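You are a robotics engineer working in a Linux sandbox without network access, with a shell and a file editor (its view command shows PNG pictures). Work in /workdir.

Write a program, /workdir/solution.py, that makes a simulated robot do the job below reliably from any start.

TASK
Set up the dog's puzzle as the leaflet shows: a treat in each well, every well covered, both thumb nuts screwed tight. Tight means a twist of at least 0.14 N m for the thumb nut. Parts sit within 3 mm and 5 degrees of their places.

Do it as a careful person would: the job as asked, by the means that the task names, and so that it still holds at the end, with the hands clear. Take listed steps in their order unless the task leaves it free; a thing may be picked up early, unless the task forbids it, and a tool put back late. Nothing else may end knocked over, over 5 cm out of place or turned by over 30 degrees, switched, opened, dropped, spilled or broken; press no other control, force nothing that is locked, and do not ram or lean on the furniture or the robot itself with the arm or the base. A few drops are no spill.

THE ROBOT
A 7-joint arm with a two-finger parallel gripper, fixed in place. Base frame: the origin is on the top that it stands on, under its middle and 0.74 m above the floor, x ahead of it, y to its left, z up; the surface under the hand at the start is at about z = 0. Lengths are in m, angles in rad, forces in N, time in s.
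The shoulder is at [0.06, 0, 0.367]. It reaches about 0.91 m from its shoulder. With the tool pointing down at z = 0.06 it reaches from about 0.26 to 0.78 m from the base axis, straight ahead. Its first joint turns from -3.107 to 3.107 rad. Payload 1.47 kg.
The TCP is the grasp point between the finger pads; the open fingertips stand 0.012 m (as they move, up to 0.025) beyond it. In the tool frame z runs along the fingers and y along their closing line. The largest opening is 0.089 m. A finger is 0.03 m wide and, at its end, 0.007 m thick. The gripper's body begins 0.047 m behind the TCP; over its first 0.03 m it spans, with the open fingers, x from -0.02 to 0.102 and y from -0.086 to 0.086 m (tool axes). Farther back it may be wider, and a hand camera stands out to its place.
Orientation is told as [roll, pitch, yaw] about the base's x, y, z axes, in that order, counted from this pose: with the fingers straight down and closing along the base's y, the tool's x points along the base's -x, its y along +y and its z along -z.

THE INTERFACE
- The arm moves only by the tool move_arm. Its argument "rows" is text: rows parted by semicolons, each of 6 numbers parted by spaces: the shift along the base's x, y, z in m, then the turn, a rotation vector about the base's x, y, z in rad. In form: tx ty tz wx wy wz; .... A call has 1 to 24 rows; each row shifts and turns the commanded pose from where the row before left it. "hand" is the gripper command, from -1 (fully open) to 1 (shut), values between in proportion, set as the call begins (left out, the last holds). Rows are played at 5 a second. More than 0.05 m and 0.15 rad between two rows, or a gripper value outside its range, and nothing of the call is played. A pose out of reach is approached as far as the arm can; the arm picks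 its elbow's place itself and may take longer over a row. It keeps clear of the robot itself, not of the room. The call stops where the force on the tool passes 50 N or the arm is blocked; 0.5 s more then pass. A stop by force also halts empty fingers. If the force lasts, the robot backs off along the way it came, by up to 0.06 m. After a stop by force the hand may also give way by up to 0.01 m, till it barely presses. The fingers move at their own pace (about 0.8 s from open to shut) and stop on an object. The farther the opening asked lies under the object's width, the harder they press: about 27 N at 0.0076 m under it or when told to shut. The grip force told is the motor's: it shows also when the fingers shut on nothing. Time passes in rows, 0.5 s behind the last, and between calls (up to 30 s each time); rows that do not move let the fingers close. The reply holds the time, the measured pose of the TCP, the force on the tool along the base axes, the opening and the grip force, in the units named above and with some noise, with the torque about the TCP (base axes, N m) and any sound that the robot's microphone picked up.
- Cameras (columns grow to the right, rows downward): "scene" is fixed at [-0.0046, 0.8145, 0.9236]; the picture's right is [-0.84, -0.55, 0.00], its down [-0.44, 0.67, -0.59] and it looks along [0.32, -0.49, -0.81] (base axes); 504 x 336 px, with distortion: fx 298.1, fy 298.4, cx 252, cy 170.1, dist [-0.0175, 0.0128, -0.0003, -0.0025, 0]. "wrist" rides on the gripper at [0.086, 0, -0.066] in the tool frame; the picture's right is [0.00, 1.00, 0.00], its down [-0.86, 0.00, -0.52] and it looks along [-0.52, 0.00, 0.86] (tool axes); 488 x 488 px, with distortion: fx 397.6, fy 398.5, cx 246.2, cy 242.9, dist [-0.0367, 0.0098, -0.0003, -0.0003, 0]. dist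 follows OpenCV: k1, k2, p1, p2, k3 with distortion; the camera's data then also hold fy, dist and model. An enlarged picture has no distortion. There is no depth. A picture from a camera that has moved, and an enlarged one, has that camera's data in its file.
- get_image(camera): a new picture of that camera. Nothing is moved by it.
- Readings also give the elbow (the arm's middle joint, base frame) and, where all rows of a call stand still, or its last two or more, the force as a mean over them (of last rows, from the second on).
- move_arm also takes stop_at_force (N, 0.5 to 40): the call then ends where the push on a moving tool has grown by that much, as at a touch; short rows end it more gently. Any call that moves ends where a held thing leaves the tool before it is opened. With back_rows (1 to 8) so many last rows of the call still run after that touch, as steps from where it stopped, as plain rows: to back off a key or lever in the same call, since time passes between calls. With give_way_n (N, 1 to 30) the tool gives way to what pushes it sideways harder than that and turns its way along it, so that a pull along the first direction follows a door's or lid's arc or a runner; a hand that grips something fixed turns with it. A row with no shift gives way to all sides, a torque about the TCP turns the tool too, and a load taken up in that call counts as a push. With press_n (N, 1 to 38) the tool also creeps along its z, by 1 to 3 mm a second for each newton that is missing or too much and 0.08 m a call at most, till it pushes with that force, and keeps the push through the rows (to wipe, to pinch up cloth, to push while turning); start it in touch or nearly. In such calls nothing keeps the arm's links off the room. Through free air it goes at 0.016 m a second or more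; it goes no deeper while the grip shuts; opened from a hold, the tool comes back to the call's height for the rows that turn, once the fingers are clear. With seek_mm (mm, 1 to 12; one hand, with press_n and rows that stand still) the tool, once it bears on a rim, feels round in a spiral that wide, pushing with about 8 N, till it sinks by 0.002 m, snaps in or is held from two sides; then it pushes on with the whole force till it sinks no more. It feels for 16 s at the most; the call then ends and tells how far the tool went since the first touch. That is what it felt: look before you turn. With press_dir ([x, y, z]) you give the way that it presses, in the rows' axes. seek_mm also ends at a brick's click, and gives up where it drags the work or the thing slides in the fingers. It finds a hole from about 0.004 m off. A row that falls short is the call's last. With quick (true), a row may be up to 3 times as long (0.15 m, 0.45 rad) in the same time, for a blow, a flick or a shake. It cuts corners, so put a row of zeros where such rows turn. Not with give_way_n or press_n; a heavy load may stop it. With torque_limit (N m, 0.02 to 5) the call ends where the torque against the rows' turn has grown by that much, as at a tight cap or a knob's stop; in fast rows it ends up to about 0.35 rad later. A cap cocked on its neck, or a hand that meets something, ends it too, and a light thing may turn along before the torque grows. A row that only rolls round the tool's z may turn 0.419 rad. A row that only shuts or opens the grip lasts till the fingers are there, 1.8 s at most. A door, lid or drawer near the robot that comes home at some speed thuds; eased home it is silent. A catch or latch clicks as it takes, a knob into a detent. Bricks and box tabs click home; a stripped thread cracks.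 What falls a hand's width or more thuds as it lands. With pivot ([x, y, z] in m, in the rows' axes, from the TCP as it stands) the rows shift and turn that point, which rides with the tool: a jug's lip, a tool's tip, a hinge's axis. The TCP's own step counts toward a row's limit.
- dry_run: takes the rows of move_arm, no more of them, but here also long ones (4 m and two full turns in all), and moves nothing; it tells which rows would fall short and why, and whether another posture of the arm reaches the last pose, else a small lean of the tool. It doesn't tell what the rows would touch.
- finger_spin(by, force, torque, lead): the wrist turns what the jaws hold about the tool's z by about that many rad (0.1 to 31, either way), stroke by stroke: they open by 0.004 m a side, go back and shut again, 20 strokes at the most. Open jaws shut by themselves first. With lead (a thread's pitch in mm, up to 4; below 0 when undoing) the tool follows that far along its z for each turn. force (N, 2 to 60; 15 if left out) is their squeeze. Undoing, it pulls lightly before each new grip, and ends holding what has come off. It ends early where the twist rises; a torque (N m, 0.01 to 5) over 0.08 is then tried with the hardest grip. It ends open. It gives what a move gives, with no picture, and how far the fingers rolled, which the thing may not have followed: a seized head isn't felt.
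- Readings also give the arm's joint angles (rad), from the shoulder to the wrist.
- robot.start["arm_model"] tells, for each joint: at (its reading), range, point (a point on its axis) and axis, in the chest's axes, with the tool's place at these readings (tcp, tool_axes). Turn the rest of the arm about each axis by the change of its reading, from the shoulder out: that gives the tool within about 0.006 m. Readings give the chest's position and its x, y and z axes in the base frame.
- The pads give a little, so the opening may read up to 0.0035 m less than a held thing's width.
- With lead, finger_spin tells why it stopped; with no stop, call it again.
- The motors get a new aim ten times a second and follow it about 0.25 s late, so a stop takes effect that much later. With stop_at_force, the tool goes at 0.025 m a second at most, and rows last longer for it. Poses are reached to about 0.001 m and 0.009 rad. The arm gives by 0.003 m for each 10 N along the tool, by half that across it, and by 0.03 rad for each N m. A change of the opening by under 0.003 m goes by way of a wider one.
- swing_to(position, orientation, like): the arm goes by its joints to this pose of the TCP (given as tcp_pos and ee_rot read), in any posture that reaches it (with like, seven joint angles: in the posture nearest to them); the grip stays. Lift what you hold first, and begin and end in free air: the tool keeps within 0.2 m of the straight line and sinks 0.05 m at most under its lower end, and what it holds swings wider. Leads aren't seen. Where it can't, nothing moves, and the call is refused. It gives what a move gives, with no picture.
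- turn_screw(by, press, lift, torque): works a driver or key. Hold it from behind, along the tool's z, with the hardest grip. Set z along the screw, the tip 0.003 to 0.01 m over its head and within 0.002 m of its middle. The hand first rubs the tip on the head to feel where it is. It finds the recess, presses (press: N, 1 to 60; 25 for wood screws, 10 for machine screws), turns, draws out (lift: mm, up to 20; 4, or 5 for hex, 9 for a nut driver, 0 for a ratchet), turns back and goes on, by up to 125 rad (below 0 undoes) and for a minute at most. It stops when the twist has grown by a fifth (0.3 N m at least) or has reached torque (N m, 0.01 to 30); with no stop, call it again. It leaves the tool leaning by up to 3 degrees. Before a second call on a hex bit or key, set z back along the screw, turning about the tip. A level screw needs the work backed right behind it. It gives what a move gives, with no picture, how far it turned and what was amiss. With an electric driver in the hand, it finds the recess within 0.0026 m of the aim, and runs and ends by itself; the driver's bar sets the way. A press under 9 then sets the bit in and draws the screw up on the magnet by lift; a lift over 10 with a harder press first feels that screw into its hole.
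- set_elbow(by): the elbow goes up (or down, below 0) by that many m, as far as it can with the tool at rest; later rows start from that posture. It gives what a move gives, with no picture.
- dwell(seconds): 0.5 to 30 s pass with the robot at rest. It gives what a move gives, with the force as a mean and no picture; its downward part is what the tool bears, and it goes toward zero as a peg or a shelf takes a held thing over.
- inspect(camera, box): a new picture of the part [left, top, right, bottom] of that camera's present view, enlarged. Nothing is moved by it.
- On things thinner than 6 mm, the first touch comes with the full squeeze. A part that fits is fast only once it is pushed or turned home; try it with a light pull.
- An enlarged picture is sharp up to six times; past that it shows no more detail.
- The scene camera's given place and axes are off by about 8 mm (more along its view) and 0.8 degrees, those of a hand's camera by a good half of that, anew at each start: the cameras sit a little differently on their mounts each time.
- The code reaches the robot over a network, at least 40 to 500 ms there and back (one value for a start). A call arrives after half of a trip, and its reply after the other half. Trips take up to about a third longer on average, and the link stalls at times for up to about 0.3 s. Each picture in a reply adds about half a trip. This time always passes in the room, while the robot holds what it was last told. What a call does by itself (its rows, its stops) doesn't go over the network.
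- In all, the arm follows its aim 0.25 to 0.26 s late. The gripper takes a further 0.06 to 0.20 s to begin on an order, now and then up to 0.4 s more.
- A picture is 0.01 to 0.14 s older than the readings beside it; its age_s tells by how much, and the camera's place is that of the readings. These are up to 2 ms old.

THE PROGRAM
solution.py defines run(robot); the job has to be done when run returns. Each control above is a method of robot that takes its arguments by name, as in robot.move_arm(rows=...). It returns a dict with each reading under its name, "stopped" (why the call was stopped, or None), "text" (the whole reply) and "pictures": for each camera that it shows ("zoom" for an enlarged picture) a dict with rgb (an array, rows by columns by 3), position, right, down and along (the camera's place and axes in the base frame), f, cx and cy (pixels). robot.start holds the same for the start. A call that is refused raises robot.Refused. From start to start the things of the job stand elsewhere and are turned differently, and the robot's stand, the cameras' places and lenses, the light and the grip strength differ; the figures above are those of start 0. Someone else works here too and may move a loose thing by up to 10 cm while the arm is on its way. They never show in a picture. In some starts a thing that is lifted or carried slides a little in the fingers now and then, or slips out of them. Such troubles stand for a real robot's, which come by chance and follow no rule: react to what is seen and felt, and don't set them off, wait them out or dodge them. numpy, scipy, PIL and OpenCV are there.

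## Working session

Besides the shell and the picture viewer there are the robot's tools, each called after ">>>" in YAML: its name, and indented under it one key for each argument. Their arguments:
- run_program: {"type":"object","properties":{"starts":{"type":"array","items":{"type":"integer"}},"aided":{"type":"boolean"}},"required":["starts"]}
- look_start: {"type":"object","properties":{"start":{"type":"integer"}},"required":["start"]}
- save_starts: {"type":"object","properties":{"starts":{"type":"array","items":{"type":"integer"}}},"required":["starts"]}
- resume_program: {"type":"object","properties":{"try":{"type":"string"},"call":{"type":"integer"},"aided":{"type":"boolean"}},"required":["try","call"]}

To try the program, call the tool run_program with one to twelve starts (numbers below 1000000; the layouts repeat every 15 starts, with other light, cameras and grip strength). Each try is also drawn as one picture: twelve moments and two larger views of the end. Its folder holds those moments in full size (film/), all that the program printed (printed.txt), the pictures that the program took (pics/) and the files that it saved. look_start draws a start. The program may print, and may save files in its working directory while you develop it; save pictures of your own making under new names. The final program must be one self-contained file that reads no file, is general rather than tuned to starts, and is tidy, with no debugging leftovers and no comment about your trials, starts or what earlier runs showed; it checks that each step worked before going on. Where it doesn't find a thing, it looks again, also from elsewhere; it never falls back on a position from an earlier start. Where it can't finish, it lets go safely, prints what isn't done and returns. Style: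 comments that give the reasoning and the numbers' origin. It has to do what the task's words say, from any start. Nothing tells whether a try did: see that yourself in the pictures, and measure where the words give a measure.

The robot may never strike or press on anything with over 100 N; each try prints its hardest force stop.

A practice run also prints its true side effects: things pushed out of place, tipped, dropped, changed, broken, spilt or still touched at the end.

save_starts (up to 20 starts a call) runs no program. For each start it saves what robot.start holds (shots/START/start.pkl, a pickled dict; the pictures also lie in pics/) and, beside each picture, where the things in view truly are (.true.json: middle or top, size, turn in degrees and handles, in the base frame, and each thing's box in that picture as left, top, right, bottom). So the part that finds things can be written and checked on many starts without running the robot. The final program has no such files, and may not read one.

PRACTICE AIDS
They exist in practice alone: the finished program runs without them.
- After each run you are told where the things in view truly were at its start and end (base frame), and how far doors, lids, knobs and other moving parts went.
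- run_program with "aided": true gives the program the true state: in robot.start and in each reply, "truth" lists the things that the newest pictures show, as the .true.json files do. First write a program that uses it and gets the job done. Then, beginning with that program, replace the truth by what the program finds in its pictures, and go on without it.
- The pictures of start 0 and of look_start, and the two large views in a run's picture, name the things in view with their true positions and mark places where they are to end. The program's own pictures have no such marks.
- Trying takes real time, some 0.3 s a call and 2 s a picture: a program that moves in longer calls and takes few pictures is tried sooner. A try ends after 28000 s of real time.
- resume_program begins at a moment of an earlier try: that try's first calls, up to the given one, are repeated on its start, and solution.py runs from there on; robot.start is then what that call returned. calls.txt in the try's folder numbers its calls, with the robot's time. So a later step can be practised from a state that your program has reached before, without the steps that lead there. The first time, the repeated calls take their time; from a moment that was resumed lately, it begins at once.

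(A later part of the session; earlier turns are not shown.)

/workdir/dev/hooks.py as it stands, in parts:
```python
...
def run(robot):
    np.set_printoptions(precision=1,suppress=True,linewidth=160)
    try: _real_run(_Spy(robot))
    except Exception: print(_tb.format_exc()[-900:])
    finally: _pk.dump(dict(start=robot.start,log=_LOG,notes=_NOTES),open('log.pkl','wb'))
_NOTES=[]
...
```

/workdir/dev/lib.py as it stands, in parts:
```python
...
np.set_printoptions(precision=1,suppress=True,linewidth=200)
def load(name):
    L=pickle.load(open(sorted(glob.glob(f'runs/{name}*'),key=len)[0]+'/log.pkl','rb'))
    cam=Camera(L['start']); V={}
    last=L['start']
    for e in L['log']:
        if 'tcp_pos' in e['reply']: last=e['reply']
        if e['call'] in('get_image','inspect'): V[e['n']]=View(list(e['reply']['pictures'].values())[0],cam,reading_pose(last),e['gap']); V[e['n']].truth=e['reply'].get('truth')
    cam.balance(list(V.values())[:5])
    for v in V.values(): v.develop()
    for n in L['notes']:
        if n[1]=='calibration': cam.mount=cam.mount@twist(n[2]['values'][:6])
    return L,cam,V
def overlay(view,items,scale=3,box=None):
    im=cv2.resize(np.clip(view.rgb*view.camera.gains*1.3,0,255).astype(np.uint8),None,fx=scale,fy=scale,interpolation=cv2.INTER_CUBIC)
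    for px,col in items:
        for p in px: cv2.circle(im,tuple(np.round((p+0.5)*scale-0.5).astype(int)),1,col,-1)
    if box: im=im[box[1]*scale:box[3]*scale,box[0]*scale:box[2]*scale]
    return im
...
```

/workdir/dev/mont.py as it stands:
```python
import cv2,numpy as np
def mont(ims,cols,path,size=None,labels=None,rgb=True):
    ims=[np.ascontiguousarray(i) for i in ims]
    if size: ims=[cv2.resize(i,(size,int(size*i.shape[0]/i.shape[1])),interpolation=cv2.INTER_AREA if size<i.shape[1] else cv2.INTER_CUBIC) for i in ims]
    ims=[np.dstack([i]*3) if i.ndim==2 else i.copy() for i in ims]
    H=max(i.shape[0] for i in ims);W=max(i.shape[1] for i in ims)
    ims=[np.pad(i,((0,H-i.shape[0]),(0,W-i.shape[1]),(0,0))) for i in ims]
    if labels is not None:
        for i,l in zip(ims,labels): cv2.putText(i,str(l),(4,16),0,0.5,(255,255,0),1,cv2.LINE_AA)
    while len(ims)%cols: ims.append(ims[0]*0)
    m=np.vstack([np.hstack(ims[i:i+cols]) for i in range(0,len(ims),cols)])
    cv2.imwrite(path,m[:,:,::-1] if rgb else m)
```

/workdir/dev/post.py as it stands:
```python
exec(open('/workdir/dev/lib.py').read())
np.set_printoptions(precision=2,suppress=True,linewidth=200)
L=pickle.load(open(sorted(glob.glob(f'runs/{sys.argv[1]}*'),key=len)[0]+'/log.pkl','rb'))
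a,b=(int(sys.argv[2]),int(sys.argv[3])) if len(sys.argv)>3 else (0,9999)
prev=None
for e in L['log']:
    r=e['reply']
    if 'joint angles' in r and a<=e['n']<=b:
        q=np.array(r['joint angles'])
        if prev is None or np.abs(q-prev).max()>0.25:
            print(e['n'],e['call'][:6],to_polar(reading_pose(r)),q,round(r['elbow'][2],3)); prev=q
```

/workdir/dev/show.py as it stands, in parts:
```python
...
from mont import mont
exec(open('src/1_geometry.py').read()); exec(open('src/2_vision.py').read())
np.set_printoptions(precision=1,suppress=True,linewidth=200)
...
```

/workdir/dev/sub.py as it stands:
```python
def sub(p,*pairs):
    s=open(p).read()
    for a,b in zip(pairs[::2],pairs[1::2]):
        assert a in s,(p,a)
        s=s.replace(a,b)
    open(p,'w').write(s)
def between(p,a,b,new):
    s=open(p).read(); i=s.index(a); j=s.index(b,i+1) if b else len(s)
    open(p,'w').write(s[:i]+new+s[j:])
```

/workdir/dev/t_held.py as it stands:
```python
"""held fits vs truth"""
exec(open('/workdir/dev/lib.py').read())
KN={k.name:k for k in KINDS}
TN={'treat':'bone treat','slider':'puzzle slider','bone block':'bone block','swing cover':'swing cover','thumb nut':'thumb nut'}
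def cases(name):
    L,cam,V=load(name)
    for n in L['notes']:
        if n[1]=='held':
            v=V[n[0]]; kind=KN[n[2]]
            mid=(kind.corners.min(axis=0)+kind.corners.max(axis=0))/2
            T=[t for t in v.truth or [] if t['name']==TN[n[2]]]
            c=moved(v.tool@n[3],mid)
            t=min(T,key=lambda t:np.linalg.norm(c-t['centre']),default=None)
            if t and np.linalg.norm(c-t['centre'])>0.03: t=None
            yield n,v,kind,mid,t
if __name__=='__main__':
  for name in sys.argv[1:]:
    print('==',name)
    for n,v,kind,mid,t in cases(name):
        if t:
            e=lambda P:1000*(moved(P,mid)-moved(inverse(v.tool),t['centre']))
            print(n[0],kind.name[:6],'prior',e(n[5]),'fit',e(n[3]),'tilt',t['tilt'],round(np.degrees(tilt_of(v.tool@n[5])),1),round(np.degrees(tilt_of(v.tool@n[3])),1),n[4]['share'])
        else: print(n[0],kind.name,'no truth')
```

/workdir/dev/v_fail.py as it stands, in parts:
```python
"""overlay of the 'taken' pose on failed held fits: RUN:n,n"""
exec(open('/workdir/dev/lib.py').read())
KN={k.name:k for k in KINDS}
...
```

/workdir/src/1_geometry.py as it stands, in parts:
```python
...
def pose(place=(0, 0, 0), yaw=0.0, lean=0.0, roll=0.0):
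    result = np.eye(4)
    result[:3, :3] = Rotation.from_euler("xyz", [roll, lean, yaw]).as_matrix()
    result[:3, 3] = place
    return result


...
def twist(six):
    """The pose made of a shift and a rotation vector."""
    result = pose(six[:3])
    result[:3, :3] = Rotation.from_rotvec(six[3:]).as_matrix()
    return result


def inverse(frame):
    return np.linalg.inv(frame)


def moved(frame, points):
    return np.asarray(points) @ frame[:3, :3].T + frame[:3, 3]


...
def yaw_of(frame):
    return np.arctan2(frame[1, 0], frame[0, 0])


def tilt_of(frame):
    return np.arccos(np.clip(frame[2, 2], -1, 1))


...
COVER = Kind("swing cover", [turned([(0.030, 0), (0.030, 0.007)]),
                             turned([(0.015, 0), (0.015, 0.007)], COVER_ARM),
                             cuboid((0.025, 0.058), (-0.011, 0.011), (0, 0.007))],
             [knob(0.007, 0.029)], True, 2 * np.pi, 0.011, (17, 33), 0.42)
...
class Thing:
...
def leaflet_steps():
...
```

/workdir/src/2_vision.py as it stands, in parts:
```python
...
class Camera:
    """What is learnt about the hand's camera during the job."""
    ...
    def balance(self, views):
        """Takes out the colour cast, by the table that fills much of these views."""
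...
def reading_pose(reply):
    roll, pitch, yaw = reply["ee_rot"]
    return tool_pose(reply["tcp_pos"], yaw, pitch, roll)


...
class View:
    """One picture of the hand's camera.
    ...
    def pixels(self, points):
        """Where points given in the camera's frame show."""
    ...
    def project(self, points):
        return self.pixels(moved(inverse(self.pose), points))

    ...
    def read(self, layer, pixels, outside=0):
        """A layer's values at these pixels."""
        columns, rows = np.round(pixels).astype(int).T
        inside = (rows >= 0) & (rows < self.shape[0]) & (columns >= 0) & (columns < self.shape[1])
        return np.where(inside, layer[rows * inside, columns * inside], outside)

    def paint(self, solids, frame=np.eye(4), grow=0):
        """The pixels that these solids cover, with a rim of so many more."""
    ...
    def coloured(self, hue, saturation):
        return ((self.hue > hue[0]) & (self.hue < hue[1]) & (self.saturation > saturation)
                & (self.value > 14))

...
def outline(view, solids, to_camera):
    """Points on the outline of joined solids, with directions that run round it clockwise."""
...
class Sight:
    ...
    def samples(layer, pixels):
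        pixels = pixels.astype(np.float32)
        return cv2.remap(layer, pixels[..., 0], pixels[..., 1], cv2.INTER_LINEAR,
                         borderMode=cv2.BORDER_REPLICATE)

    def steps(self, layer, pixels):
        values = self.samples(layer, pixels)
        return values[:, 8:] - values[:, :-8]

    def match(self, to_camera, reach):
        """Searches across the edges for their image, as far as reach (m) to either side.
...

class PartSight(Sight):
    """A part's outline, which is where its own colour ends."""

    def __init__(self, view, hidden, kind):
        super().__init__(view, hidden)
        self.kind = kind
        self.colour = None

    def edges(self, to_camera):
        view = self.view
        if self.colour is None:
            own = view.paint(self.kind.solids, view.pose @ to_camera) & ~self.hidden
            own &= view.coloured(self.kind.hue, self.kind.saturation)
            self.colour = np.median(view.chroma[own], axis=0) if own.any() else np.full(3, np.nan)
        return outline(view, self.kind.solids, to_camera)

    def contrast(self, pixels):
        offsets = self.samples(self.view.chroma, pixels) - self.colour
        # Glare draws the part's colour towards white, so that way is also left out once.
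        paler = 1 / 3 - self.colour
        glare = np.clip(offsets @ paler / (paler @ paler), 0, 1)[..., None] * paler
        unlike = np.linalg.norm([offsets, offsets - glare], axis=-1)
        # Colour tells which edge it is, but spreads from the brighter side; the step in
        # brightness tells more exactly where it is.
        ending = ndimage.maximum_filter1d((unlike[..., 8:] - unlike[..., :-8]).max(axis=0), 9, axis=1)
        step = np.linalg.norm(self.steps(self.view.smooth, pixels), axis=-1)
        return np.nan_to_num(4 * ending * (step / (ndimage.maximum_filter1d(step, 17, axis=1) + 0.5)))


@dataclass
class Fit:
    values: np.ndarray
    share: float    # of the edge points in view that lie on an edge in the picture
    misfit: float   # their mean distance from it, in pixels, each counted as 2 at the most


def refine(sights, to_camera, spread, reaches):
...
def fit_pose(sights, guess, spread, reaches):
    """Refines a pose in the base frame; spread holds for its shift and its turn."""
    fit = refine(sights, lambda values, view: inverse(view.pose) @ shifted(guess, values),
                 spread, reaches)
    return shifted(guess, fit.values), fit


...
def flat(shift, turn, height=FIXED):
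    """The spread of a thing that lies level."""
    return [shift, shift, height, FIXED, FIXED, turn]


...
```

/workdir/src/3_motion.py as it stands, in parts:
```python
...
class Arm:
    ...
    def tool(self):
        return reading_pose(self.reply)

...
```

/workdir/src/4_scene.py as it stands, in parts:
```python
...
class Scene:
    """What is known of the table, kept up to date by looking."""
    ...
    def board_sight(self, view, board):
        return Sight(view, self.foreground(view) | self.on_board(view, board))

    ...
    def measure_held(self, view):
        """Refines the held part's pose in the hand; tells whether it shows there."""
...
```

```bash
cd /workdir && python3 dev/show.py 023_start16 430 700 -k=track,fitted,setback,lowered,held,spin | cut -c1-150 | awk 'NR<70'
```

```text
430 spin 2.793 2 0.0437 0.007455 [ 1.4 -0.2 36.6] None
433 spin 2.793 2 0.0449 0.006899 [ 1.2 -0.9 36.7] None
436 spin 2.793 2 0.0438 0.006344 [ 1.  -0.6 35. ] None
439 spin 2.793 2 0.0445 0.005788 [ 5.8  0.4 33. ] None
442 spin 2.793 2 0.0445 0.005232 [ 4.6  0.  34.2] None
445 spin 2.793 2 0.0445 0.004677 [ 3.7  0.3 34.1] None
448 spin 2.793 2 0.0449 0.004121 [ 4.6  0.4 35.3] None
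451 spin 2.793 2 0.0436 0.003565 [ 4.2 -0.8 31.4] None
454 spin 2.793 2 0.0451 0.00301 [ 3.9  0.2 33.1] None
457 spin 2.793 2 0.0437 0.002454 [ 4.4  0.1 29.4] None
460 spin 2.793 2 0.045 0.001898 [ 6.7  1.6 33.9] None
463 spin 2.793 2 0.044 0.001343 [ 5.   1.3 28. ] None
466 spin 0 0 0.0302 0.001343 [ 4.4  1.3 28.3] the wrist has no room to roll
469 track [ 332.8 -164.     0.1][  0.   -0.  140.4] s0.71/m0.79
469 fitted right thumb nut [ 0. -0.  1.][ 0.  0. -0.] s0.07/m1.86 0.7212
473 track [ 331.6 -163.3    0.1][  0.   -0.  140.3] s0.71/m0.69
473 fitted right thumb nut [ 0.1 -0.1  5.6][ 0. -0.  0.] s0.98/m0.42 0.8865
477 spin 2.793 2 0.0452 0.005032 [ 2.4  1.  33.5] None
479 spin 1.1 3 0.0429 0.004813 [ 2.1 -0.  32.3] the twist at the wrist rose to the torque asked for
482 track [ 331.8 -163.2    0.1][  0.   -0.  140.2] s0.72/m0.79
482 fitted right thumb nut [0.1 0.1 4.7][-0.  0. -0.] s0.98/m0.5 0.8853
486 spin 0.017 2 0.0446 0.004672 [ 4.1 -0.5 31.6] the twist at the wrist rose to the torque asked for
489 track [ 333.1 -163.6    0.1][  0.   -0.  139.7] s0.69/m0.88
489 fitted right thumb nut [ 0.  -0.   0.4][ 0.  0. -0.] s0.16/m1.73 0.7131
495 track [ 334.4 -164.9    0.1][  0.   -0.  139.8] s0.67/m0.77
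495 fitted right thumb nut [0.  0.  5.9][-0.  0. -0.] s0.06/m1.91 0.6431
501 track [ 333.8 -164.4    0.1][  0.   -0.  139.8] s0.69/m0.88
501 fitted right thumb nut [0.  0.  3.5][-0.  0.  0.] s0.12/m1.77 0.6397
501 setback the right thumb nut is not where it was put
```

```bash
cd /workdir && python3 dev/post.py 023_start16 405 490 | head -60; python3 dev/post.py 023_start22 400 470 | head -24
```

```text
405 move_a [-0.67  0.42  0.11  0.58  0.01  0.  ] [-0.56  0.26 -0.1   2.44  0.06  0.43 -0.63] 0.636
408 move_a [0.69 0.38 0.17 0.6  0.35 0.  ] [ 0.12 -0.12  0.6   2.74  0.91  0.32 -1.41] 0.66
413 move_a [ 0.71  0.38  0.07 -0.18  0.01 -0.  ] [ 0.41  0.33  0.25  2.55 -0.28  0.28  0.39] 0.63
420 move_a [-0.66  0.21  0.12  1.4  -0.01 -0.01] [-0.53 -0.38 -0.22  3.16 -0.24  0.37 -1.25] 0.658
423 move_a [-0.66  0.21  0.08  1.39 -0.   -0.01] [-0.52 -0.09 -0.23  3.13 -0.24  0.1  -1.24] 0.665
427 finger [-0.66  0.21  0.08 -1.4  -0.    0.  ] [-0.89 -0.05  0.32  3.13  0.25  0.07  1.24] 0.664
428 move_a [-0.66  0.21  0.08  0.89  0.    0.  ] [-0.54 -0.04 -0.19  3.13 -0.18  0.05 -0.77] 0.66
429 move_a [-0.67  0.21  0.08  1.4   0.   -0.  ] [-0.45 -0.05 -0.31  3.13 -0.25  0.06 -1.25] 0.661
430 finger [-0.66  0.21  0.08 -1.41  0.   -0.  ] [-0.84 -0.05  0.28  3.14  0.27  0.05  1.24] 0.666
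431 move_a [-0.66  0.21  0.08  0.89 -0.    0.  ] [-0.54 -0.05 -0.21  3.14 -0.25  0.06 -0.73] 0.661
432 move_a [-0.66  0.21  0.08  1.4   0.    0.  ] [-0.41 -0.03 -0.35  3.14 -0.26  0.03 -1.24] 0.66
433 finger [-0.66  0.21  0.08 -1.4   0.   -0.  ] [-0.81 -0.05  0.26  3.14  0.28  0.05  1.23] 0.662
434 move_a [-0.66  0.21  0.08  0.89  0.    0.  ] [-0.51 -0.04 -0.24  3.13 -0.24  0.04 -0.74] 0.661
435 move_a [-0.66  0.21  0.08  1.4  -0.    0.  ] [-0.45 -0.03 -0.33  3.13 -0.32  0.04 -1.19] 0.663
436 finger [-0.66  0.21  0.08 -1.4   0.   -0.  ] [-0.84 -0.04  0.26  3.14  0.21  0.04  1.27] 0.662
437 move_a [-0.66  0.21  0.08  0.89 -0.   -0.  ] [-0.49 -0.04 -0.26  3.13 -0.25  0.05 -0.73] 0.665
438 move_a [-0.66  0.21  0.08  1.39  0.   -0.  ] [-0.35 -0.04 -0.4   3.13 -0.24  0.04 -1.25] 0.664
439 finger [-0.66  0.2   0.07 -1.4  -0.    0.  ] [-0.77 -0.03  0.23  3.14  0.34  0.03  1.18] 0.664
440 move_a [-0.66  0.21  0.07  0.89 -0.    0.  ] [-0.59 -0.02 -0.13  3.14 -0.18  0.02 -0.77] 0.664
441 move_a [-0.66  0.21  0.07  1.4  -0.    0.  ] [-0.56 -0.02 -0.2   3.13 -0.27  0.03 -1.22] 0.659
442 finger [-0.66  0.2   0.08 -1.4   0.   -0.01] [-0.8  -0.03  0.28  3.15  0.37  0.02  1.17] 0.661
443 move_a [-0.66  0.21  0.07  0.89 -0.01  0.  ] [-0.61 -0.03 -0.13  3.13 -0.25  0.04 -0.72] 0.659
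444 move_a [-0.66  0.21  0.07  1.4  -0.   -0.  ] [-0.47 -0.03 -0.28  3.13 -0.23  0.04 -1.26] 0.658
445 finger [-0.66  0.21  0.08 -1.39 -0.01 -0.01] [-0.7  -0.03  0.18  3.14  0.41  0.03  1.12] 0.657
446 move_a [-0.66  0.21  0.07  0.89  0.    0.01] [-0.59 -0.02 -0.17  3.14 -0.28  0.01 -0.71] 0.658
447 move_a [-0.66  0.21  0.07  1.39 -0.    0.  ] [-0.49 -0.01 -0.27  3.13 -0.27  0.02 -1.22] 0.663
448 finger [-0.66  0.2   0.08 -1.4   0.   -0.  ] [-0.79 -0.05  0.23  3.15  0.29  0.04  1.22] 0.661
449 move_a [-0.66  0.21  0.07  0.89 -0.    0.  ] [-0.49 -0.02 -0.26  3.13 -0.24  0.03 -0.73] 0.66
450 move_a [-0.66  0.21  0.07  1.4   0.    0.  ] [-0.37 -0.01 -0.35  3.13 -0.15  0.02 -1.31] 0.662
451 finger [-0.66  0.21  0.07 -1.4  -0.01 -0.01] [-0.41 -0.   -0.06  3.13  0.56  0.01  1.03] 0.66
452 move_a [-0.66  0.21  0.07  0.89  0.    0.  ] [-0.46 -0.01 -0.29  3.13 -0.28  0.02 -0.71] 0.662
453 move_a [-0.66  0.21  0.07  1.4  -0.    0.  ] [-0.42 -0.02 -0.34  3.13 -0.29  0.03 -1.21] 0.661
454 finger [-0.66  0.21  0.07 -1.4  -0.01 -0.01] [-0.56 -0.02  0.04  3.14  0.43  0.02  1.12] 0.66
455 move_a [-0.66  0.21  0.07  0.89 -0.    0.  ] [-0.49 -0.01 -0.26  3.13 -0.24  0.03 -0.74] 0.662
456 move_a [-0.66  0.21  0.07  1.39  0.   -0.  ] [-0.42 -0.01 -0.29  3.13 -0.15  0.02 -1.3 ] 0.663
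457 finger [-0.66  0.21  0.07 -1.2  -0.    0.  ] [-0.57  0.01  0.05  3.13  0.41  0.01  0.94] 0.659
458 move_a [-0.66  0.21  0.07  1.13  0.    0.01] [-0.78  0.02 -0.06  3.11 -0.52  0.   -0.79] 0.659
459 move_a [-0.66  0.21  0.07  1.4  -0.    0.  ] [-0.78  0.01 -0.03  3.12 -0.39  0.   -1.15] 0.658
460 finger [-0.67  0.2   0.07 -1.39 -0.   -0.01] [-0.73 -0.04  0.2   3.15  0.36  0.02  1.17] 0.662
461 move_a [-0.66  0.21  0.07  0.89 -0.    0.  ] [-0.66  0.   -0.11  3.13 -0.32  0.01 -0.68] 0.66
462 move_a [-0.66  0.21  0.07  1.39 -0.    0.  ] [-0.7   0.03 -0.13  3.11 -0.48  0.   -1.07] 0.656
463 finger [-0.67  0.2   0.07 -1.4   0.01 -0.02] [-0.92  0.03  0.43  3.14  0.47 -0.05  1.11] 0.659
464 move_a [-0.66  0.21  0.07  0.89  0.    0.  ] [-1.24  0.03  0.35  3.1  -0.66  0.01 -0.47] 0.657
465 move_a [-0.67  0.21  0.07  1.4   0.   -0.  ] [-1.34  0.04  0.42  3.09 -0.72  0.02 -0.93] 0.661
468 move_a [-0.66  0.21  0.12  1.39 -0.    0.01] [-0.87 -0.38  0.38  3.16  0.39  0.35 -1.62] 0.657
471 move_a [-0.66  0.22  0.15 -0.    0.04  0.  ] [-0.98 -0.58  0.52  3.12  0.52  0.55 -0.31] 0.637
475 move_a [-0.67  0.21  0.12  1.4   0.01  0.  ] [-0.77 -0.4   0.17  3.16  0.2   0.38 -1.52] 0.658
476 move_a [-0.67  0.21  0.07  1.41  0.   -0.  ] [-0.82 -0.02  0.19  3.13  0.13  0.04 -1.5 ] 0.661
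477 finger [-0.67  0.21  0.07  0.7  -0.   -0.01] [-0.74 -0.03  0.15  3.14  0.23  0.04 -0.85] 0.661
478 move_a [-0.66  0.21  0.07  1.4  -0.   -0.01] [-0.75 -0.02  0.07  3.13 -0.05  0.04 -1.36] 0.662
479 finger [-0.66  0.21  0.07 -0.01 -0.   -0.  ] [-0.75 -0.02  0.19  3.13  0.31  0.03 -0.19] 0.658
481 move_a [-0.67  0.21  0.12 -0.01  0.   -0.  ] [-0.88 -0.41  0.37  3.16  0.4   0.39 -0.23] 0.656
484 move_a [-0.66  0.21  0.12  1.4  -0.   -0.  ] [-0.82 -0.39  0.27  3.16  0.28  0.38 -1.57] 0.655
485 move_a [-0.66  0.21  0.07  1.4  -0.   -0.  ] [-0.89 -0.02  0.3   3.13  0.19  0.03 -1.52] 0.659
488 move_a [-0.65  0.21  0.12  1.37 -0.   -0.01] [-0.86 -0.4   0.36  3.16  0.38  0.39 -1.59] 0.656
400 move_a [-0.32  0.52  0.08  1.4   0.    0.  ] [-0.33  0.58  0.01  2.03 -0.01  0.52 -1.4 ] 0.582
401 finger [-0.32  0.52  0.08 -1.4   0.   -0.  ] [ 0.14  0.65 -0.46  2.01  0.51  0.59  1.05] 0.568
402 move_a [-0.32  0.52  0.08  0.89 -0.01  0.  ] [-0.31  0.59 -0.01  2.03 -0.01  0.53 -0.88] 0.583
403 move_a [-0.32  0.52  0.08  1.4  -0.01 -0.  ] [-0.41  0.59  0.1   2.03 -0.12  0.53 -1.31] 0.579
404 finger [-0.32  0.52  0.08 -1.4   0.   -0.  ] [ 0.09  0.64 -0.41  2.01  0.45  0.58  1.09] 0.573
405 move_a [-0.32  0.52  0.08  0.9   0.    0.  ] [-0.36  0.59  0.05  2.03 -0.05  0.52 -0.86] 0.58
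406 move_a [-0.32  0.52  0.08  1.4  -0.    0.  ] [-0.47  0.59  0.15  2.03 -0.17  0.53 -1.28] 0.58
407 finger [-0.32  0.52  0.08 -1.39  0.    0.  ] [ 0.08  0.64 -0.4   2.01  0.44  0.58  1.09] 0.571
408 move_a [-0.32  0.52  0.08  0.89  0.    0.  ] [-0.37  0.59  0.06  2.03 -0.06  0.53 -0.84] 0.581
409 move_a [-0.31  0.52  0.08  1.4  -0.01 -0.  ] [-0.47  0.6   0.15  2.02 -0.18  0.54 -1.27] 0.581
410 finger [-0.32  0.52  0.08 -1.39 -0.    0.  ] [ 0.07  0.64 -0.39  2.01  0.43  0.58  1.09] 0.574
411 move_a [-0.32  0.52  0.08  0.89  0.    0.  ] [-0.38  0.59  0.07  2.03 -0.07  0.52 -0.84] 0.58
412 move_a [-0.31  0.52  0.08  1.4  -0.    0.  ] [-0.48  0.6   0.17  2.03 -0.19  0.53 -1.26] 0.577
413 finger [-0.32  0.52  0.08 -1.4   0.    0.  ] [ 0.07  0.64 -0.39  2.01  0.43  0.57  1.1 ] 0.574
414 move_a [-0.32  0.52  0.08  0.89 -0.   -0.  ] [-0.39  0.6   0.07  2.02 -0.07  0.53 -0.84] 0.581
415 move_a [-0.31  0.52  0.08  1.4  -0.   -0.  ] [-0.48  0.6   0.17  2.02 -0.2   0.53 -1.26] 0.584
416 finger [-0.32  0.52  0.08 -1.39 -0.   -0.  ] [ 0.06  0.64 -0.38  2.01  0.43  0.56  1.09] 0.574
417 move_a [-0.31  0.52  0.08  0.89 -0.    0.  ] [-0.39  0.59  0.07  2.03 -0.08  0.52 -0.83] 0.581
418 move_a [-0.31  0.52  0.08  1.39  0.01  0.  ] [-0.5   0.6   0.18  2.02 -0.19  0.53 -1.26] 0.578
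419 finger [-0.32  0.52  0.08 -1.39  0.   -0.  ] [ 0.06  0.64 -0.38  2.01  0.42  0.56  1.09] 0.572
420 move_a [-0.31  0.52  0.08  0.89 -0.01  0.01] [-0.38  0.6   0.07  2.02 -0.09  0.53 -0.82] 0.578
421 move_a [-0.31  0.52  0.07  1.4  -0.   -0.  ] [-0.49  0.61  0.18  2.02 -0.2   0.54 -1.26] 0.579
422 finger [-0.32  0.52  0.07 -1.39 -0.    0.  ] [ 0.05  0.64 -0.38  2.01  0.42  0.57  1.1 ] 0.573
423 move_a [-0.31  0.52  0.07  0.89  0.   -0.  ] [-0.39  0.6   0.08  2.02 -0.09  0.52 -0.83] 0.58
```

```bash
cd /workdir && cat >> dev/hooks.py <<'EOF'
_CASES=[]
_pic=Scene.picture
def _picture(self):
    v=_pic(self); v.n=len(_LOG); return v
Scene.picture=_picture
def _pack(a):
    if isinstance(a,View): return ('view',a.n)
    if isinstance(a,Slot): return ('slot',a.name)
    if isinstance(a,Thing): return ('thing',a.kind.name,a.pose.copy(),a.match)
    if isinstance(a,Kind): return ('kind',a.name)
    if isinstance(a,list): return ('list',[_pack(x) for x in a])
    return ('raw',a)
def _snap(name):
    f=getattr(Scene,name)
    def g(self,*a,**k):
        c=lambda x: None if x is None else x.copy()
        st=dict(n=len(_LOG),name=name,leaflet=c(self.leaflet),board=c(self.board),mount=self.camera.mount.copy(),gains=self.camera.gains.copy(),
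                slots=[(c(s.lying),s.tight,s.done) for s in self.slots],held=_pack(self.held),taken=c(self.taken),loose=_pack(self.loose),args=_pack(list(a)),kw=k)
        _CASES.append(st)
        r=f(self,*a,**k); st['result']=r if isinstance(r,(bool,np.bool_)) else None
        return r
    setattr(Scene,name,g)
for _n in ('measure','measure_held','measure_fitted','track_board','notice'): _snap(_n)
EOF
sed -i 's/notes=_NOTES),open/notes=_NOTES,cases=_CASES),open/' dev/hooks.py
cat > dev/t_held3.py <<'EOF'
"""re-runs measure_held on the logged pictures of bring/set_down; compares with truth"""
exec(open('/workdir/dev/t_held.py').read().split("if __name__")[0])
class S(Scene):
    def __init__(s): pass
def held_cases(name):
    L,cam,V=load(name)
    closed=[n[0] for n in L['notes'] if n[1]=='closed']
    H=[n for n in L['notes'] if n[1]=='held']
    for e in L['log']:
        if e['call']=='get_image' and e['stack'][1] in('bring','set_down'):
            n=e['n']; seg=lambda m: sum(c<m for c in closed)
            h=[x for x in H if seg(x[0])==seg(n)]
            if not h: continue
            kind=KN[h[0][2]]; v=V[n]
            mid=(kind.corners.min(axis=0)+kind.corners.max(axis=0))/2
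            c=moved(v.tool@h[0][5],mid)
            t=min([t for t in v.truth or [] if t['name']==TN[kind.name]],key=lambda t:np.linalg.norm(c-t['centre']),default=None)
            if t and np.linalg.norm(c-t['centre'])>0.03: t=None
            yield n,v,kind,h[0][5],mid,t
def one(name):
    global last
    out=[]
    for n,v,kind,taken,mid,t in held_cases(name):
        s=S(); s.camera=v.camera; s.held=Thing(kind,taken.copy()); s.taken=taken
        last.clear(); ok=s.measure_held(v)
        e=1000*(moved(s.held.pose,mid)-moved(inverse(v.tool),t['centre'])) if t else np.full(3,np.nan)
        out.append((name,n,kind.name,ok,last[-1][3].share if last else 0,e))
    return out
last=[]
def note(*a):
    if a[0]=='held': last.append(a)
if __name__=='__main__':
    from multiprocessing import Pool
    names=[r.split('/')[1] for a in sys.argv[1:] for r in sorted(glob.glob(f'runs/{a}*'))]
    R=sum(Pool(4).map(one,names),[])
    for k in KN:
        r=[x for x in R if x[2]==k]; E=np.array([x[5] for x in r if x[3]]); sh=np.array([x[4] for x in r])
        print(k,len(r),'fail',sum(not x[3] for x in r),'share pct5/25/50',100*np.percentile(sh,[5,25,50]),'mean',np.nanmean(E,0),'sd',np.nanstd(E,0),'max',np.nanmax(np.abs(E),0))
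    print([(x[0][-2:],x[1]) for x in R if not x[3]])
EOF
nproc; time python3 dev/t_held3.py 023; python3 - <<'EOF'
import pickle
s=pickle.load(open('/workdir/shots/0/start.pkl','rb'))
print(s['arm_model']['range'])
EOF
```

```text
2
Still running in the background as job /tmp/bash_jobs.1000/e338a1ec4e55 (pid 4451).
```

```bash
cat /tmp/bash_jobs.1000/e338a1ec4e55/stdout /tmp/bash_jobs.1000/e338a1ec4e55/stderr | head; ps aux --sort=-%cpu | head -8 | cut -c1-200; free -m
```

```text
2
USER       PID %CPU %MEM    VSZ   RSS TTY      STAT START   TIME COMMAND
agent     4507 50.0  0.1   7112  4228 ?        R    19:39   0:00 ps aux --sort=-%cpu
agent     4508 10.0  0.0   7696  3252 ?        S    19:39   0:00 head -8
root        48  1.8  0.0      0     0 ?        S    16:21   3:41 [kswapd0]
root      4485  1.8  0.0      0     0 ?        I    19:35   0:04 [kdamond.0]
               total        used        free      shared  buff/cache   available
Mem:            3987        3068        1006          13          71         918
Swap:              0           0           0
```

```bash
cd /workdir && kill -- -$(cat /tmp/bash_jobs.1000/e338a1ec4e55/pid); python3 - <<'EOF'
exec(open('dev/sub.py').read())
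between('dev/lib.py','def load(name):','def overlay','''class Lazy(dict):
    def __getitem__(s,n):
        e,last,cam=dict.__getitem__(s,n)
        v=View(list(e['reply']['pictures'].values())[0],cam,reading_pose(last),e['gap']); v.truth=e['reply'].get('truth'); v.n=n
        return v
def load(name):
    L=pickle.load(open(sorted(glob.glob(f'runs/{name}*'),key=len)[0]+'/log.pkl','rb'))
    cam=Camera(L['start']); V=Lazy()
    last=L['start']
    for e in L['log']:
        if 'tcp_pos' in e['reply']: last=e['reply']
        if e['call'] in('get_image','inspect'): V[e['n']]=(e,last,cam)
    cam.balance([V[n] for n in list(V)[:5]])
    for n in L['notes']:
        if n[1]=='calibration': cam.mount=cam.mount@twist(n[2]['values'][:6])
    return L,cam,V
''')
sub('dev/t_held3.py',"R=sum(Pool(4).map(one,names),[])","R=sum(map(one,names),[])")
EOF
time python3 dev/t_held3.py 023; python3 - <<'EOF'
import pickle
s=pickle.load(open('/workdir/shots/0/start.pkl','rb'))
print(s['arm_model']['range'])
EOF
du -sh runs; df -h /workdir | tail -1
```

```text
treat 95 fail 7 share pct5/25/50 [ 0.  56.6 68.8] mean [-0.5 -0.2 -0. ] sd [0.4 0.3 0.4] max [1.4 1.  1. ]
slider 26 fail 0 share pct5/25/50 [85.8 93.3 97.7] mean [-0.3  0.  -0.1] sd [0.5 0.4 0.6] max [1.1 0.7 1.2]
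bone block 14 fail 0 share pct5/25/50 [96.8 99.  99.1] mean [-1.  -0.  -0.1] sd [0.4 0.2 0.5] max [1.7 0.5 0.9]
swing cover 31 fail 1 share pct5/25/50 [61.8 88.5 92.1] mean [ 0.2 -0.1 -0.6] sd [0.9 0.5 1.7] max [4.8 1.1 9.5]
thumb nut 27 fail 0 share pct5/25/50 [62.1 93.  98. ] mean [ 0.2 -0.  -0.3] sd [0.4 0.3 0.4] max [0.9 0.8 0.9]
[('21', 82), ('21', 102), ('21', 122), ('21', 142), ('21', 162), ('21', 182), ('21', 202), ('24', 273)]
[[-3.05433, 3.05433], [-2.02458, 2.05949], [-3.05433, 3.05433], [-0.05236, 3.15905], [-3.05433, 3.05433], [-1.65806, 3.10669], [-3.05433, 3.05433]]
1.6G	runs
/dev/vda        252G  3.0G   79G   4% /
real	2m0.027s
user	1m36.318s
sys	0m9.262s
```

```bash
cd /workdir && cp src/2_vision.py dev/2_vision_old.py && python3 - <<'EOF'
exec(open('dev/sub.py').read())
between('src/2_vision.py','class PartSight(Sight):','@dataclass\nclass Fit','''class PartSight(Sight):
    """A part's outline, which is where its own colour ends."""

    def __init__(self, view, hidden, kind):
        super().__init__(view, hidden)
        self.kind = kind
        self.colour = self.shades = None

    def edges(self, to_camera):
        view = self.view
        if self.colour is None:
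            own = view.paint(self.kind.solids, view.pose @ to_camera) & ~self.hidden
            own &= view.coloured(self.kind.hue, self.kind.saturation)
            self.colour = np.median(view.chroma[own], axis=0) if own.any() else np.full(3, np.nan)
            # Its lit and its shaded sides differ, so the colour near each place is kept too.
            weights = own[..., None] + np.float32(0.001)
            sums = cv2.blur(np.dstack([np.where(own[..., None], view.chroma, self.colour) * weights, weights]), (15, 15))
            self.shades = (sums[..., :3] / sums[..., 3:]).astype(np.float32)
        return outline(view, self.kind.solids, to_camera)

    def contrast(self, pixels):
        chroma = self.samples(self.view.chroma, pixels)
        offsets = chroma - self.colour
        # Glare draws the part's colour towards white, so that way is also left out once.
        paler = 1 / 3 - self.colour
        glare = np.clip(offsets @ paler / (paler @ paler), 0, 1)[..., None] * paler
        near = self.samples(self.shades, pixels.mean(axis=1, keepdims=True))
        unlike = np.linalg.norm([offsets, offsets - glare, chroma - near], axis=-1)
        # Colour tells which edge it is, but spreads from the brighter side; the step in
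        # brightness tells more exactly where it is.
        ending = ndimage.maximum_filter1d((unlike[..., 8:] - unlike[..., :-8]).max(axis=0), 9, axis=1)
        step = np.linalg.norm(self.steps(self.view.smooth, pixels), axis=-1)
        return np.nan_to_num(4 * ending * (step / (ndimage.maximum_filter1d(step, 17, axis=1) + 0.5)))


''')
EOF
time python3 dev/t_held3.py 023
```

```text
treat 95 fail 0 share pct5/25/50 [80.4 88.6 94.3] mean [-0.6 -0.2  0. ] sd [0.4 0.3 0.4] max [1.5 0.9 1.1]
slider 26 fail 0 share pct5/25/50 [87.2 95.6 98.8] mean [-0.4  0.  -0. ] sd [0.5 0.3 0.5] max [1.1 0.7 1.2]
bone block 14 fail 0 share pct5/25/50 [96.5 97.6 99.1] mean [-1.  -0.  -0.1] sd [0.4 0.2 0.5] max [1.7 0.5 0.9]
swing cover 31 fail 1 share pct5/25/50 [61.4 88.6 93.4] mean [ 0.2 -0.1 -0.6] sd [0.9 0.5 1.7] max [4.9 1.1 9.5]
thumb nut 27 fail 0 share pct5/25/50 [93.8 96.  98. ] mean [ 0.2 -0.  -0.3] sd [0.4 0.3 0.4] max [0.9 0.8 1. ]
[('24', 273)]
real	1m29.107s
user	1m25.929s
sys	0m2.629s
```

```bash
cd /workdir && cat > /tmp/t.py <<'EOF'
exec(open('/workdir/dev/t_held3.py').read().split("if __name__")[0])
for name in ['023_start24','023_start16','023_start17']:
  for n,v,kind,taken,mid,t in held_cases(name):
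    if kind is COVER and t:
        s=S(); s.camera=v.camera; s.held=Thing(kind,taken.copy()); s.taken=taken
        last.clear(); ok=s.measure_held(v)
        tc=moved(inverse(v.tool),t['centre'])
        print(name,n,ok,'prior err',1000*(moved(taken,mid)-tc),'fit err',1000*(moved(s.held.pose,mid)-tc),'tilt',t['tilt'],np.degrees(tilt_of(v.tool@s.held.pose)).round(1),[round(l[3].share,2) for l in last])
print(t)
EOF
python3 /tmp/t.py; python3 dev/show.py 023_start24 262 292 -c -q | cut -c1-170
```

```text
262 dry_run ['travel', 'pick', 'fetch'] {'rows': 24} every row is in reach   
263 move_arm ['travel', 'pick', 'fetch'] {'rows': 24, 'hand': 0.09922875085429483} [ 123.7 -439.3   81.3] [0.4, -0.2, -0.6] 0.0401 
264 move_arm ['travel', 'pick', 'fetch'] {'rows': 2} [ 123.  -438.3   81.3] [0.8, -0.3, -0.4] 0.0401 
265 get_image ['pick', 'fetch', 'fill'] {'camera': 'wrist'} taken   
266 move_arm ['line', 'pick', 'fetch'] {'rows': 1} [ 123.1 -438.3   81.3] [-0.1, 0.1, 0.9] 0.0401 
267 move_arm ['line', 'touch', 'pick'] {'rows': 16, 'stop_at_force': 3.0} [ 122.4 -439.6   36.2] [0.0, -0.1, 0.8] 0.0401 
268 move_arm ['pick', 'fetch', 'fill'] {'rows': 1, 'hand': 1.0} [ 122.4 -439.6   36.3] [0.4, -0.5, 0.2] 0.0233 
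269 move_arm ['line', 'pick', 'fetch'] {'rows': 4} [ 122.5 -439.2   81.1] [0.8, -0.3, -0.1] 0.0239 
270 dry_run ['travel', 'bring', 'put_lid'] {'rows': 24} every row is in reach   
271 move_arm ['travel', 'bring', 'put_lid'] {'rows': 24} [ 347.3 -351.1  119.2] [-0.2, -0.3, -0.7] 0.0239 
272 move_arm ['travel', 'bring', 'put_lid'] {'rows': 2} [ 347.3 -351.1  119.2] [0.0, 0.3, -1.5] 0.0239 
273 get_image ['bring', 'put_lid', 'fill'] {'camera': 'wrist'} taken   
274 dry_run ['travel', 'set_down', 'recover'] {'rows': 24} every row is in reach   
275 move_arm ['travel', 'set_down', 'recover'] {'rows': 24} [ 130.1 -426.4  119.8] [0.2, 0.1, -0.4] 0.0239 
276 move_arm ['travel', 'set_down', 'recover'] {'rows': 8} [ 120.6 -427.3   85.8] [0.5, 0.2, -0.7] 0.0239 
277 get_image ['set_down', 'recover', 'persist'] {'camera': 'wrist'} taken   
278 move_arm ['line', 'set_down', 'recover'] {'rows': 2} [ 120.3 -427.9   61.9] [-1.0, 0.6, -0.4] 0.0239 
279 move_arm ['line', 'touch', 'set_down'] {'rows': 15, 'stop_at_force': 3.0} [ 119.4 -427.6   47.3] [-1.0, -0.5, -0.5] 0.0226 stopped in row 10: the force on the tool ch
280 move_arm ['let_go', 'set_down', 'recover'] {'rows': 1, 'hand': 0.13063063063063074} [ 119.5 -427.7   47.4] [0.4, 0.7, 0.5] 0.0391 
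281 move_arm ['line', 'let_go', 'set_down'] {'rows': 4} [ 120.4 -426.7   91.5] [0.1, 0.4, 0.4] 0.0391 
282 dry_run ['travel', 'look_at', 'examine'] {'rows': 5} every row is in reach   
283 move_arm ['travel', 'look_at', 'examine'] {'rows': 7} [ 118.7 -419.2  174. ] [-0.2, 0.1, -0.3] 0.0391 
284 get_image ['look_at', 'examine', 'fetch'] {'camera': 'wrist'} taken   
285 dry_run ['travel', 'pick', 'fetch'] {'rows': 24} every row is in reach   
286 move_arm ['travel', 'pick', 'fetch'] {'rows': 24, 'hand': 0.09913151300976009} [ 120.8 -427.5   79.9] [-0.3, -0.4, 0.1] 0.0394 
287 move_arm ['travel', 'pick', 'fetch'] {'rows': 2} [ 120.5 -427.7   80.1] [-0.4, 0.2, -0.6] 0.0394 
288 get_image ['pick', 'fetch', 'fill'] {'camera': 'wrist'} taken   
289 move_arm ['line', 'pick', 'fetch'] {'rows': 1} [ 120.1 -426.8   81.3] [0.3, -1.3, 0.6] 0.0394 
290 move_arm ['line', 'touch', 'pick'] {'rows': 16, 'stop_at_force': 3.0} [ 119.4 -427.4   34.7] [-0.1, 0.4, 0.2] 0.0394 
291 move_arm ['pick', 'fetch', 'fill'] {'rows': 1, 'hand': 1.0} [ 119.4 -427.3   35. ] [0.3, 0.5, 1.4] 0.0237 
292 move_arm ['line', 'pick', 'fetch'] {'rows': 4} [ 120.8 -427.3   80.5] [0.0, 0.7, -0.3] 0.0231 Traceback (most recent call last):
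  File "/tmp/t.py", line 1, in <module>
    exec(open('/workdir/dev/t_held3.py').read().split("if __name__")[0])
    ~~~~^^^^^^^^^^^^^^^^^^^^^^^^^^^^^^^^^^^^^^^^^^^^^^^^^^^^^^^^^^^^^^^^
  File "<string>", line 2
    exec(open('/workdir/dev/t_held.py').read().split("
                                                     ^
SyntaxError: unterminated string literal (detected at line 2)
```

```bash
cd /workdir && sed -i '1s/.*/exec(open("\/workdir\/dev\/t_held3.py").read().rsplit("if __name__",1)[0])/' /tmp/t.py && python3 /tmp/t.py
```

```text
023_start24 253 True prior err [ 0.2 -0.1 -0.3] fit err [ 0.1 -0.2 -0.1] tilt 0 0.6 [np.float64(0.98)]
023_start24 273 False prior err [ 5.1  0.2 -9.3] fit err [ 5.1  0.2 -9.3] tilt 15 0.1 []
023_start24 277 True prior err [  5.3   1.  -10. ] fit err [ 4.9  0.8 -9.5] tilt 15 0.0 [np.float64(0.41)]
023_start24 297 True prior err [ 0.4  1.4 -0.5] fit err [-0.2 -0.6 -0.4] tilt 1 0.1 [np.float64(0.92)]
023_start24 299 True prior err [ 0.3  2.2 -0.7] fit err [-0.5  0.3 -0.3] tilt 1 0.2 [np.float64(0.91)]
023_start24 317 True prior err [ 0.2 -0.3  0.4] fit err [ 0.4 -0.6  0.4] tilt 0 0.6 [np.float64(1.0)]
023_start24 337 True prior err [ 0.9 -0.3  0.6] fit err [-0.2  0.1  0.1] tilt 0 0.3 [np.float64(0.88)]
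023_start24 339 True prior err [ 1.4 -0.7 -0.1] fit err [ 0.3 -0.3 -0.6] tilt 0 0.2 [np.float64(0.93)]
023_start16 288 True prior err [ 0.5 -0.5 -0.1] fit err [-0.1 -0.4 -0.1] tilt 0 0.5 [np.float64(1.0)]
023_start16 290 True prior err [ 0.  -0.4 -0.3] fit err [-0.5 -0.3 -0.3] tilt 1 0.1 [np.float64(0.98)]
023_start16 334 True prior err [ 0.3  0.2 -0.2] fit err [ 0.3  0.1 -0. ] tilt 0 0.6 [np.float64(0.89)]
023_start16 336 True prior err [-0.3  0.7 -0.4] fit err [-0.1  0.6 -0.3] tilt 0 0.1 [np.float64(0.82)]
023_start17 259 True prior err [-0.4  0.   0.5] fit err [-0.2  0.  -0.2] tilt 0 0.3 [np.float64(1.0)]
023_start17 280 True prior err [1.5 1.  0. ] fit err [ 0.5  0.1 -0.9] tilt 0 0.4 [np.float64(0.88)]
023_start17 282 True prior err [1.3 0.7 0.4] fit err [ 0.3 -0.1 -0.5] tilt 0 0.4 [np.float64(0.88)]
023_start17 370 True prior err [-0.1  0.2 -0.5] fit err [-0.3  0.1 -0.5] tilt 0 0.5 [np.float64(0.99)]
023_start17 372 True prior err [-0.2  0.2 -0.5] fit err [-0.3  0.1 -0.6] tilt 1 0.2 [np.float64(0.99)]
{'name': 'thumb nut', 'centre': [0.491, -0.078, 0.061], 'size': [0.03, 0.03, 0.016], 'yaw': -167.0, 'tilt': 0, 'foot_top_z': [0.053, 0.069]}
```

```bash
cd /workdir && cat > /tmp/t.py <<'EOF'
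exec(open("/workdir/dev/lib.py").read())
for r in sorted(glob.glob('runs/023*')):
    L=pickle.load(open(r+'/log.pkl','rb'))
    s=np.array([n[3]['share'] for n in L['notes'] if n[1]=='track'])
    print(r,len(s),100*np.percentile(s,[0,5,25,50]))
L,cam,V=load('023_start16')
sc=Scene.__new__(Scene); sc.camera=cam; sc.slots=leaflet_steps(); sc.held=None; sc.loose=[]
sc.leaflet=[n[2] for n in L['notes'] if n[1]=='leaflet'][-1]
for s in sc.slots: s.lying=s.pose
b=[n[2] for n in L['notes'] if n[1]=='track' and n[0]<430][-1]
print(1000*b[:3,3],np.degrees(yaw_of(b)))
ims=[]
for n in (469,473,482,489,495,501):
    v=V[n]; sight=sc.board_sight(v,b)
    for sp,re in ((flat(0.003,0.015),(0.003,0.0015,0.001)),(flat(0.01,0.05),(0.008,0.005,0.003,0.0015,0.001))):
        B,f=fit_pose([sight],b,sp,re); print(n,1000*B[:3,3],np.degrees(yaw_of(B)).round(1),round(f.share,2),end=' | ')
    print([(t['centre'],t['yaw']) for t in v.truth if 'board' in t['name'] or 'puzzle'==t['name']][:1])
    pts,found,nor,clear=sight.match(inverse(v.pose)@B,0.003)
    ims.append(overlay(v,[(v.project(moved(B,pts)),(0,255,0)),(found[clear],(255,0,255))],scale=2))
mont(ims,3,'my/show.png',size=500)
print(set(t['name'] for t in v.truth))
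EOF
python3 /tmp/t.py
```

```text
runs/023_start16 44 [67.  69.3 87.2 93.5]
runs/023_start17 41 [73. 81. 94. 97.]
runs/023_start18 47 [68.  89.3 96.  99. ]
runs/023_start19 47 [76.  85.2 94.  97. ]
runs/023_start21 3 [96.  96.1 96.5 97. ]
runs/023_start22 47 [83. 92. 96. 99.]
runs/023_start23 9 [90.  91.2 94.  94. ]
runs/023_start24 45 [79.  92.2 95.  98. ]
[ 333.3 -162.3    0.1] 140.93055574412838
469 [ 332.8 -164.     0.1] 140.3 0.71 | 469 [ 328.9 -161.     0.1] 140.2 1.0 | [([0.329, -0.162, 0.025], 140.0)]
473 [ 331.6 -163.2    0.1] 140.3 0.71 | 473 [ 328.7 -160.8    0.1] 140.3 0.99 | [([0.329, -0.162, 0.025], 140.0)]
482 [ 331.9 -163.1    0.1] 140.3 0.71 | 482 [ 328.8 -160.7    0.1] 140.1 0.99 | [([0.329, -0.161, 0.025], 140.0)]
489 [ 333.1 -163.4    0.1] 139.9 0.68 | 489 [ 329.2 -160.6    0.1] 139.6 0.97 | [([0.329, -0.161, 0.025], 140.0)]
495 [ 334.4 -164.8    0.1] 139.8 0.66 | 495 [ 329.1 -160.4    0.1] 139.7 1.0 | [([0.329, -0.161, 0.025], 140.0)]
501 [ 333.1 -163.6    0.1] 139.9 0.7 | 501 [ 329.2 -160.5    0.1] 139.7 0.99 | [([0.329, -0.161, 0.025], 140.0)]
{'bone block', 'treat tray', 'swing cover', 'puzzle slider', 'bone treat', 'puzzle board', 'thumb nut'}
```

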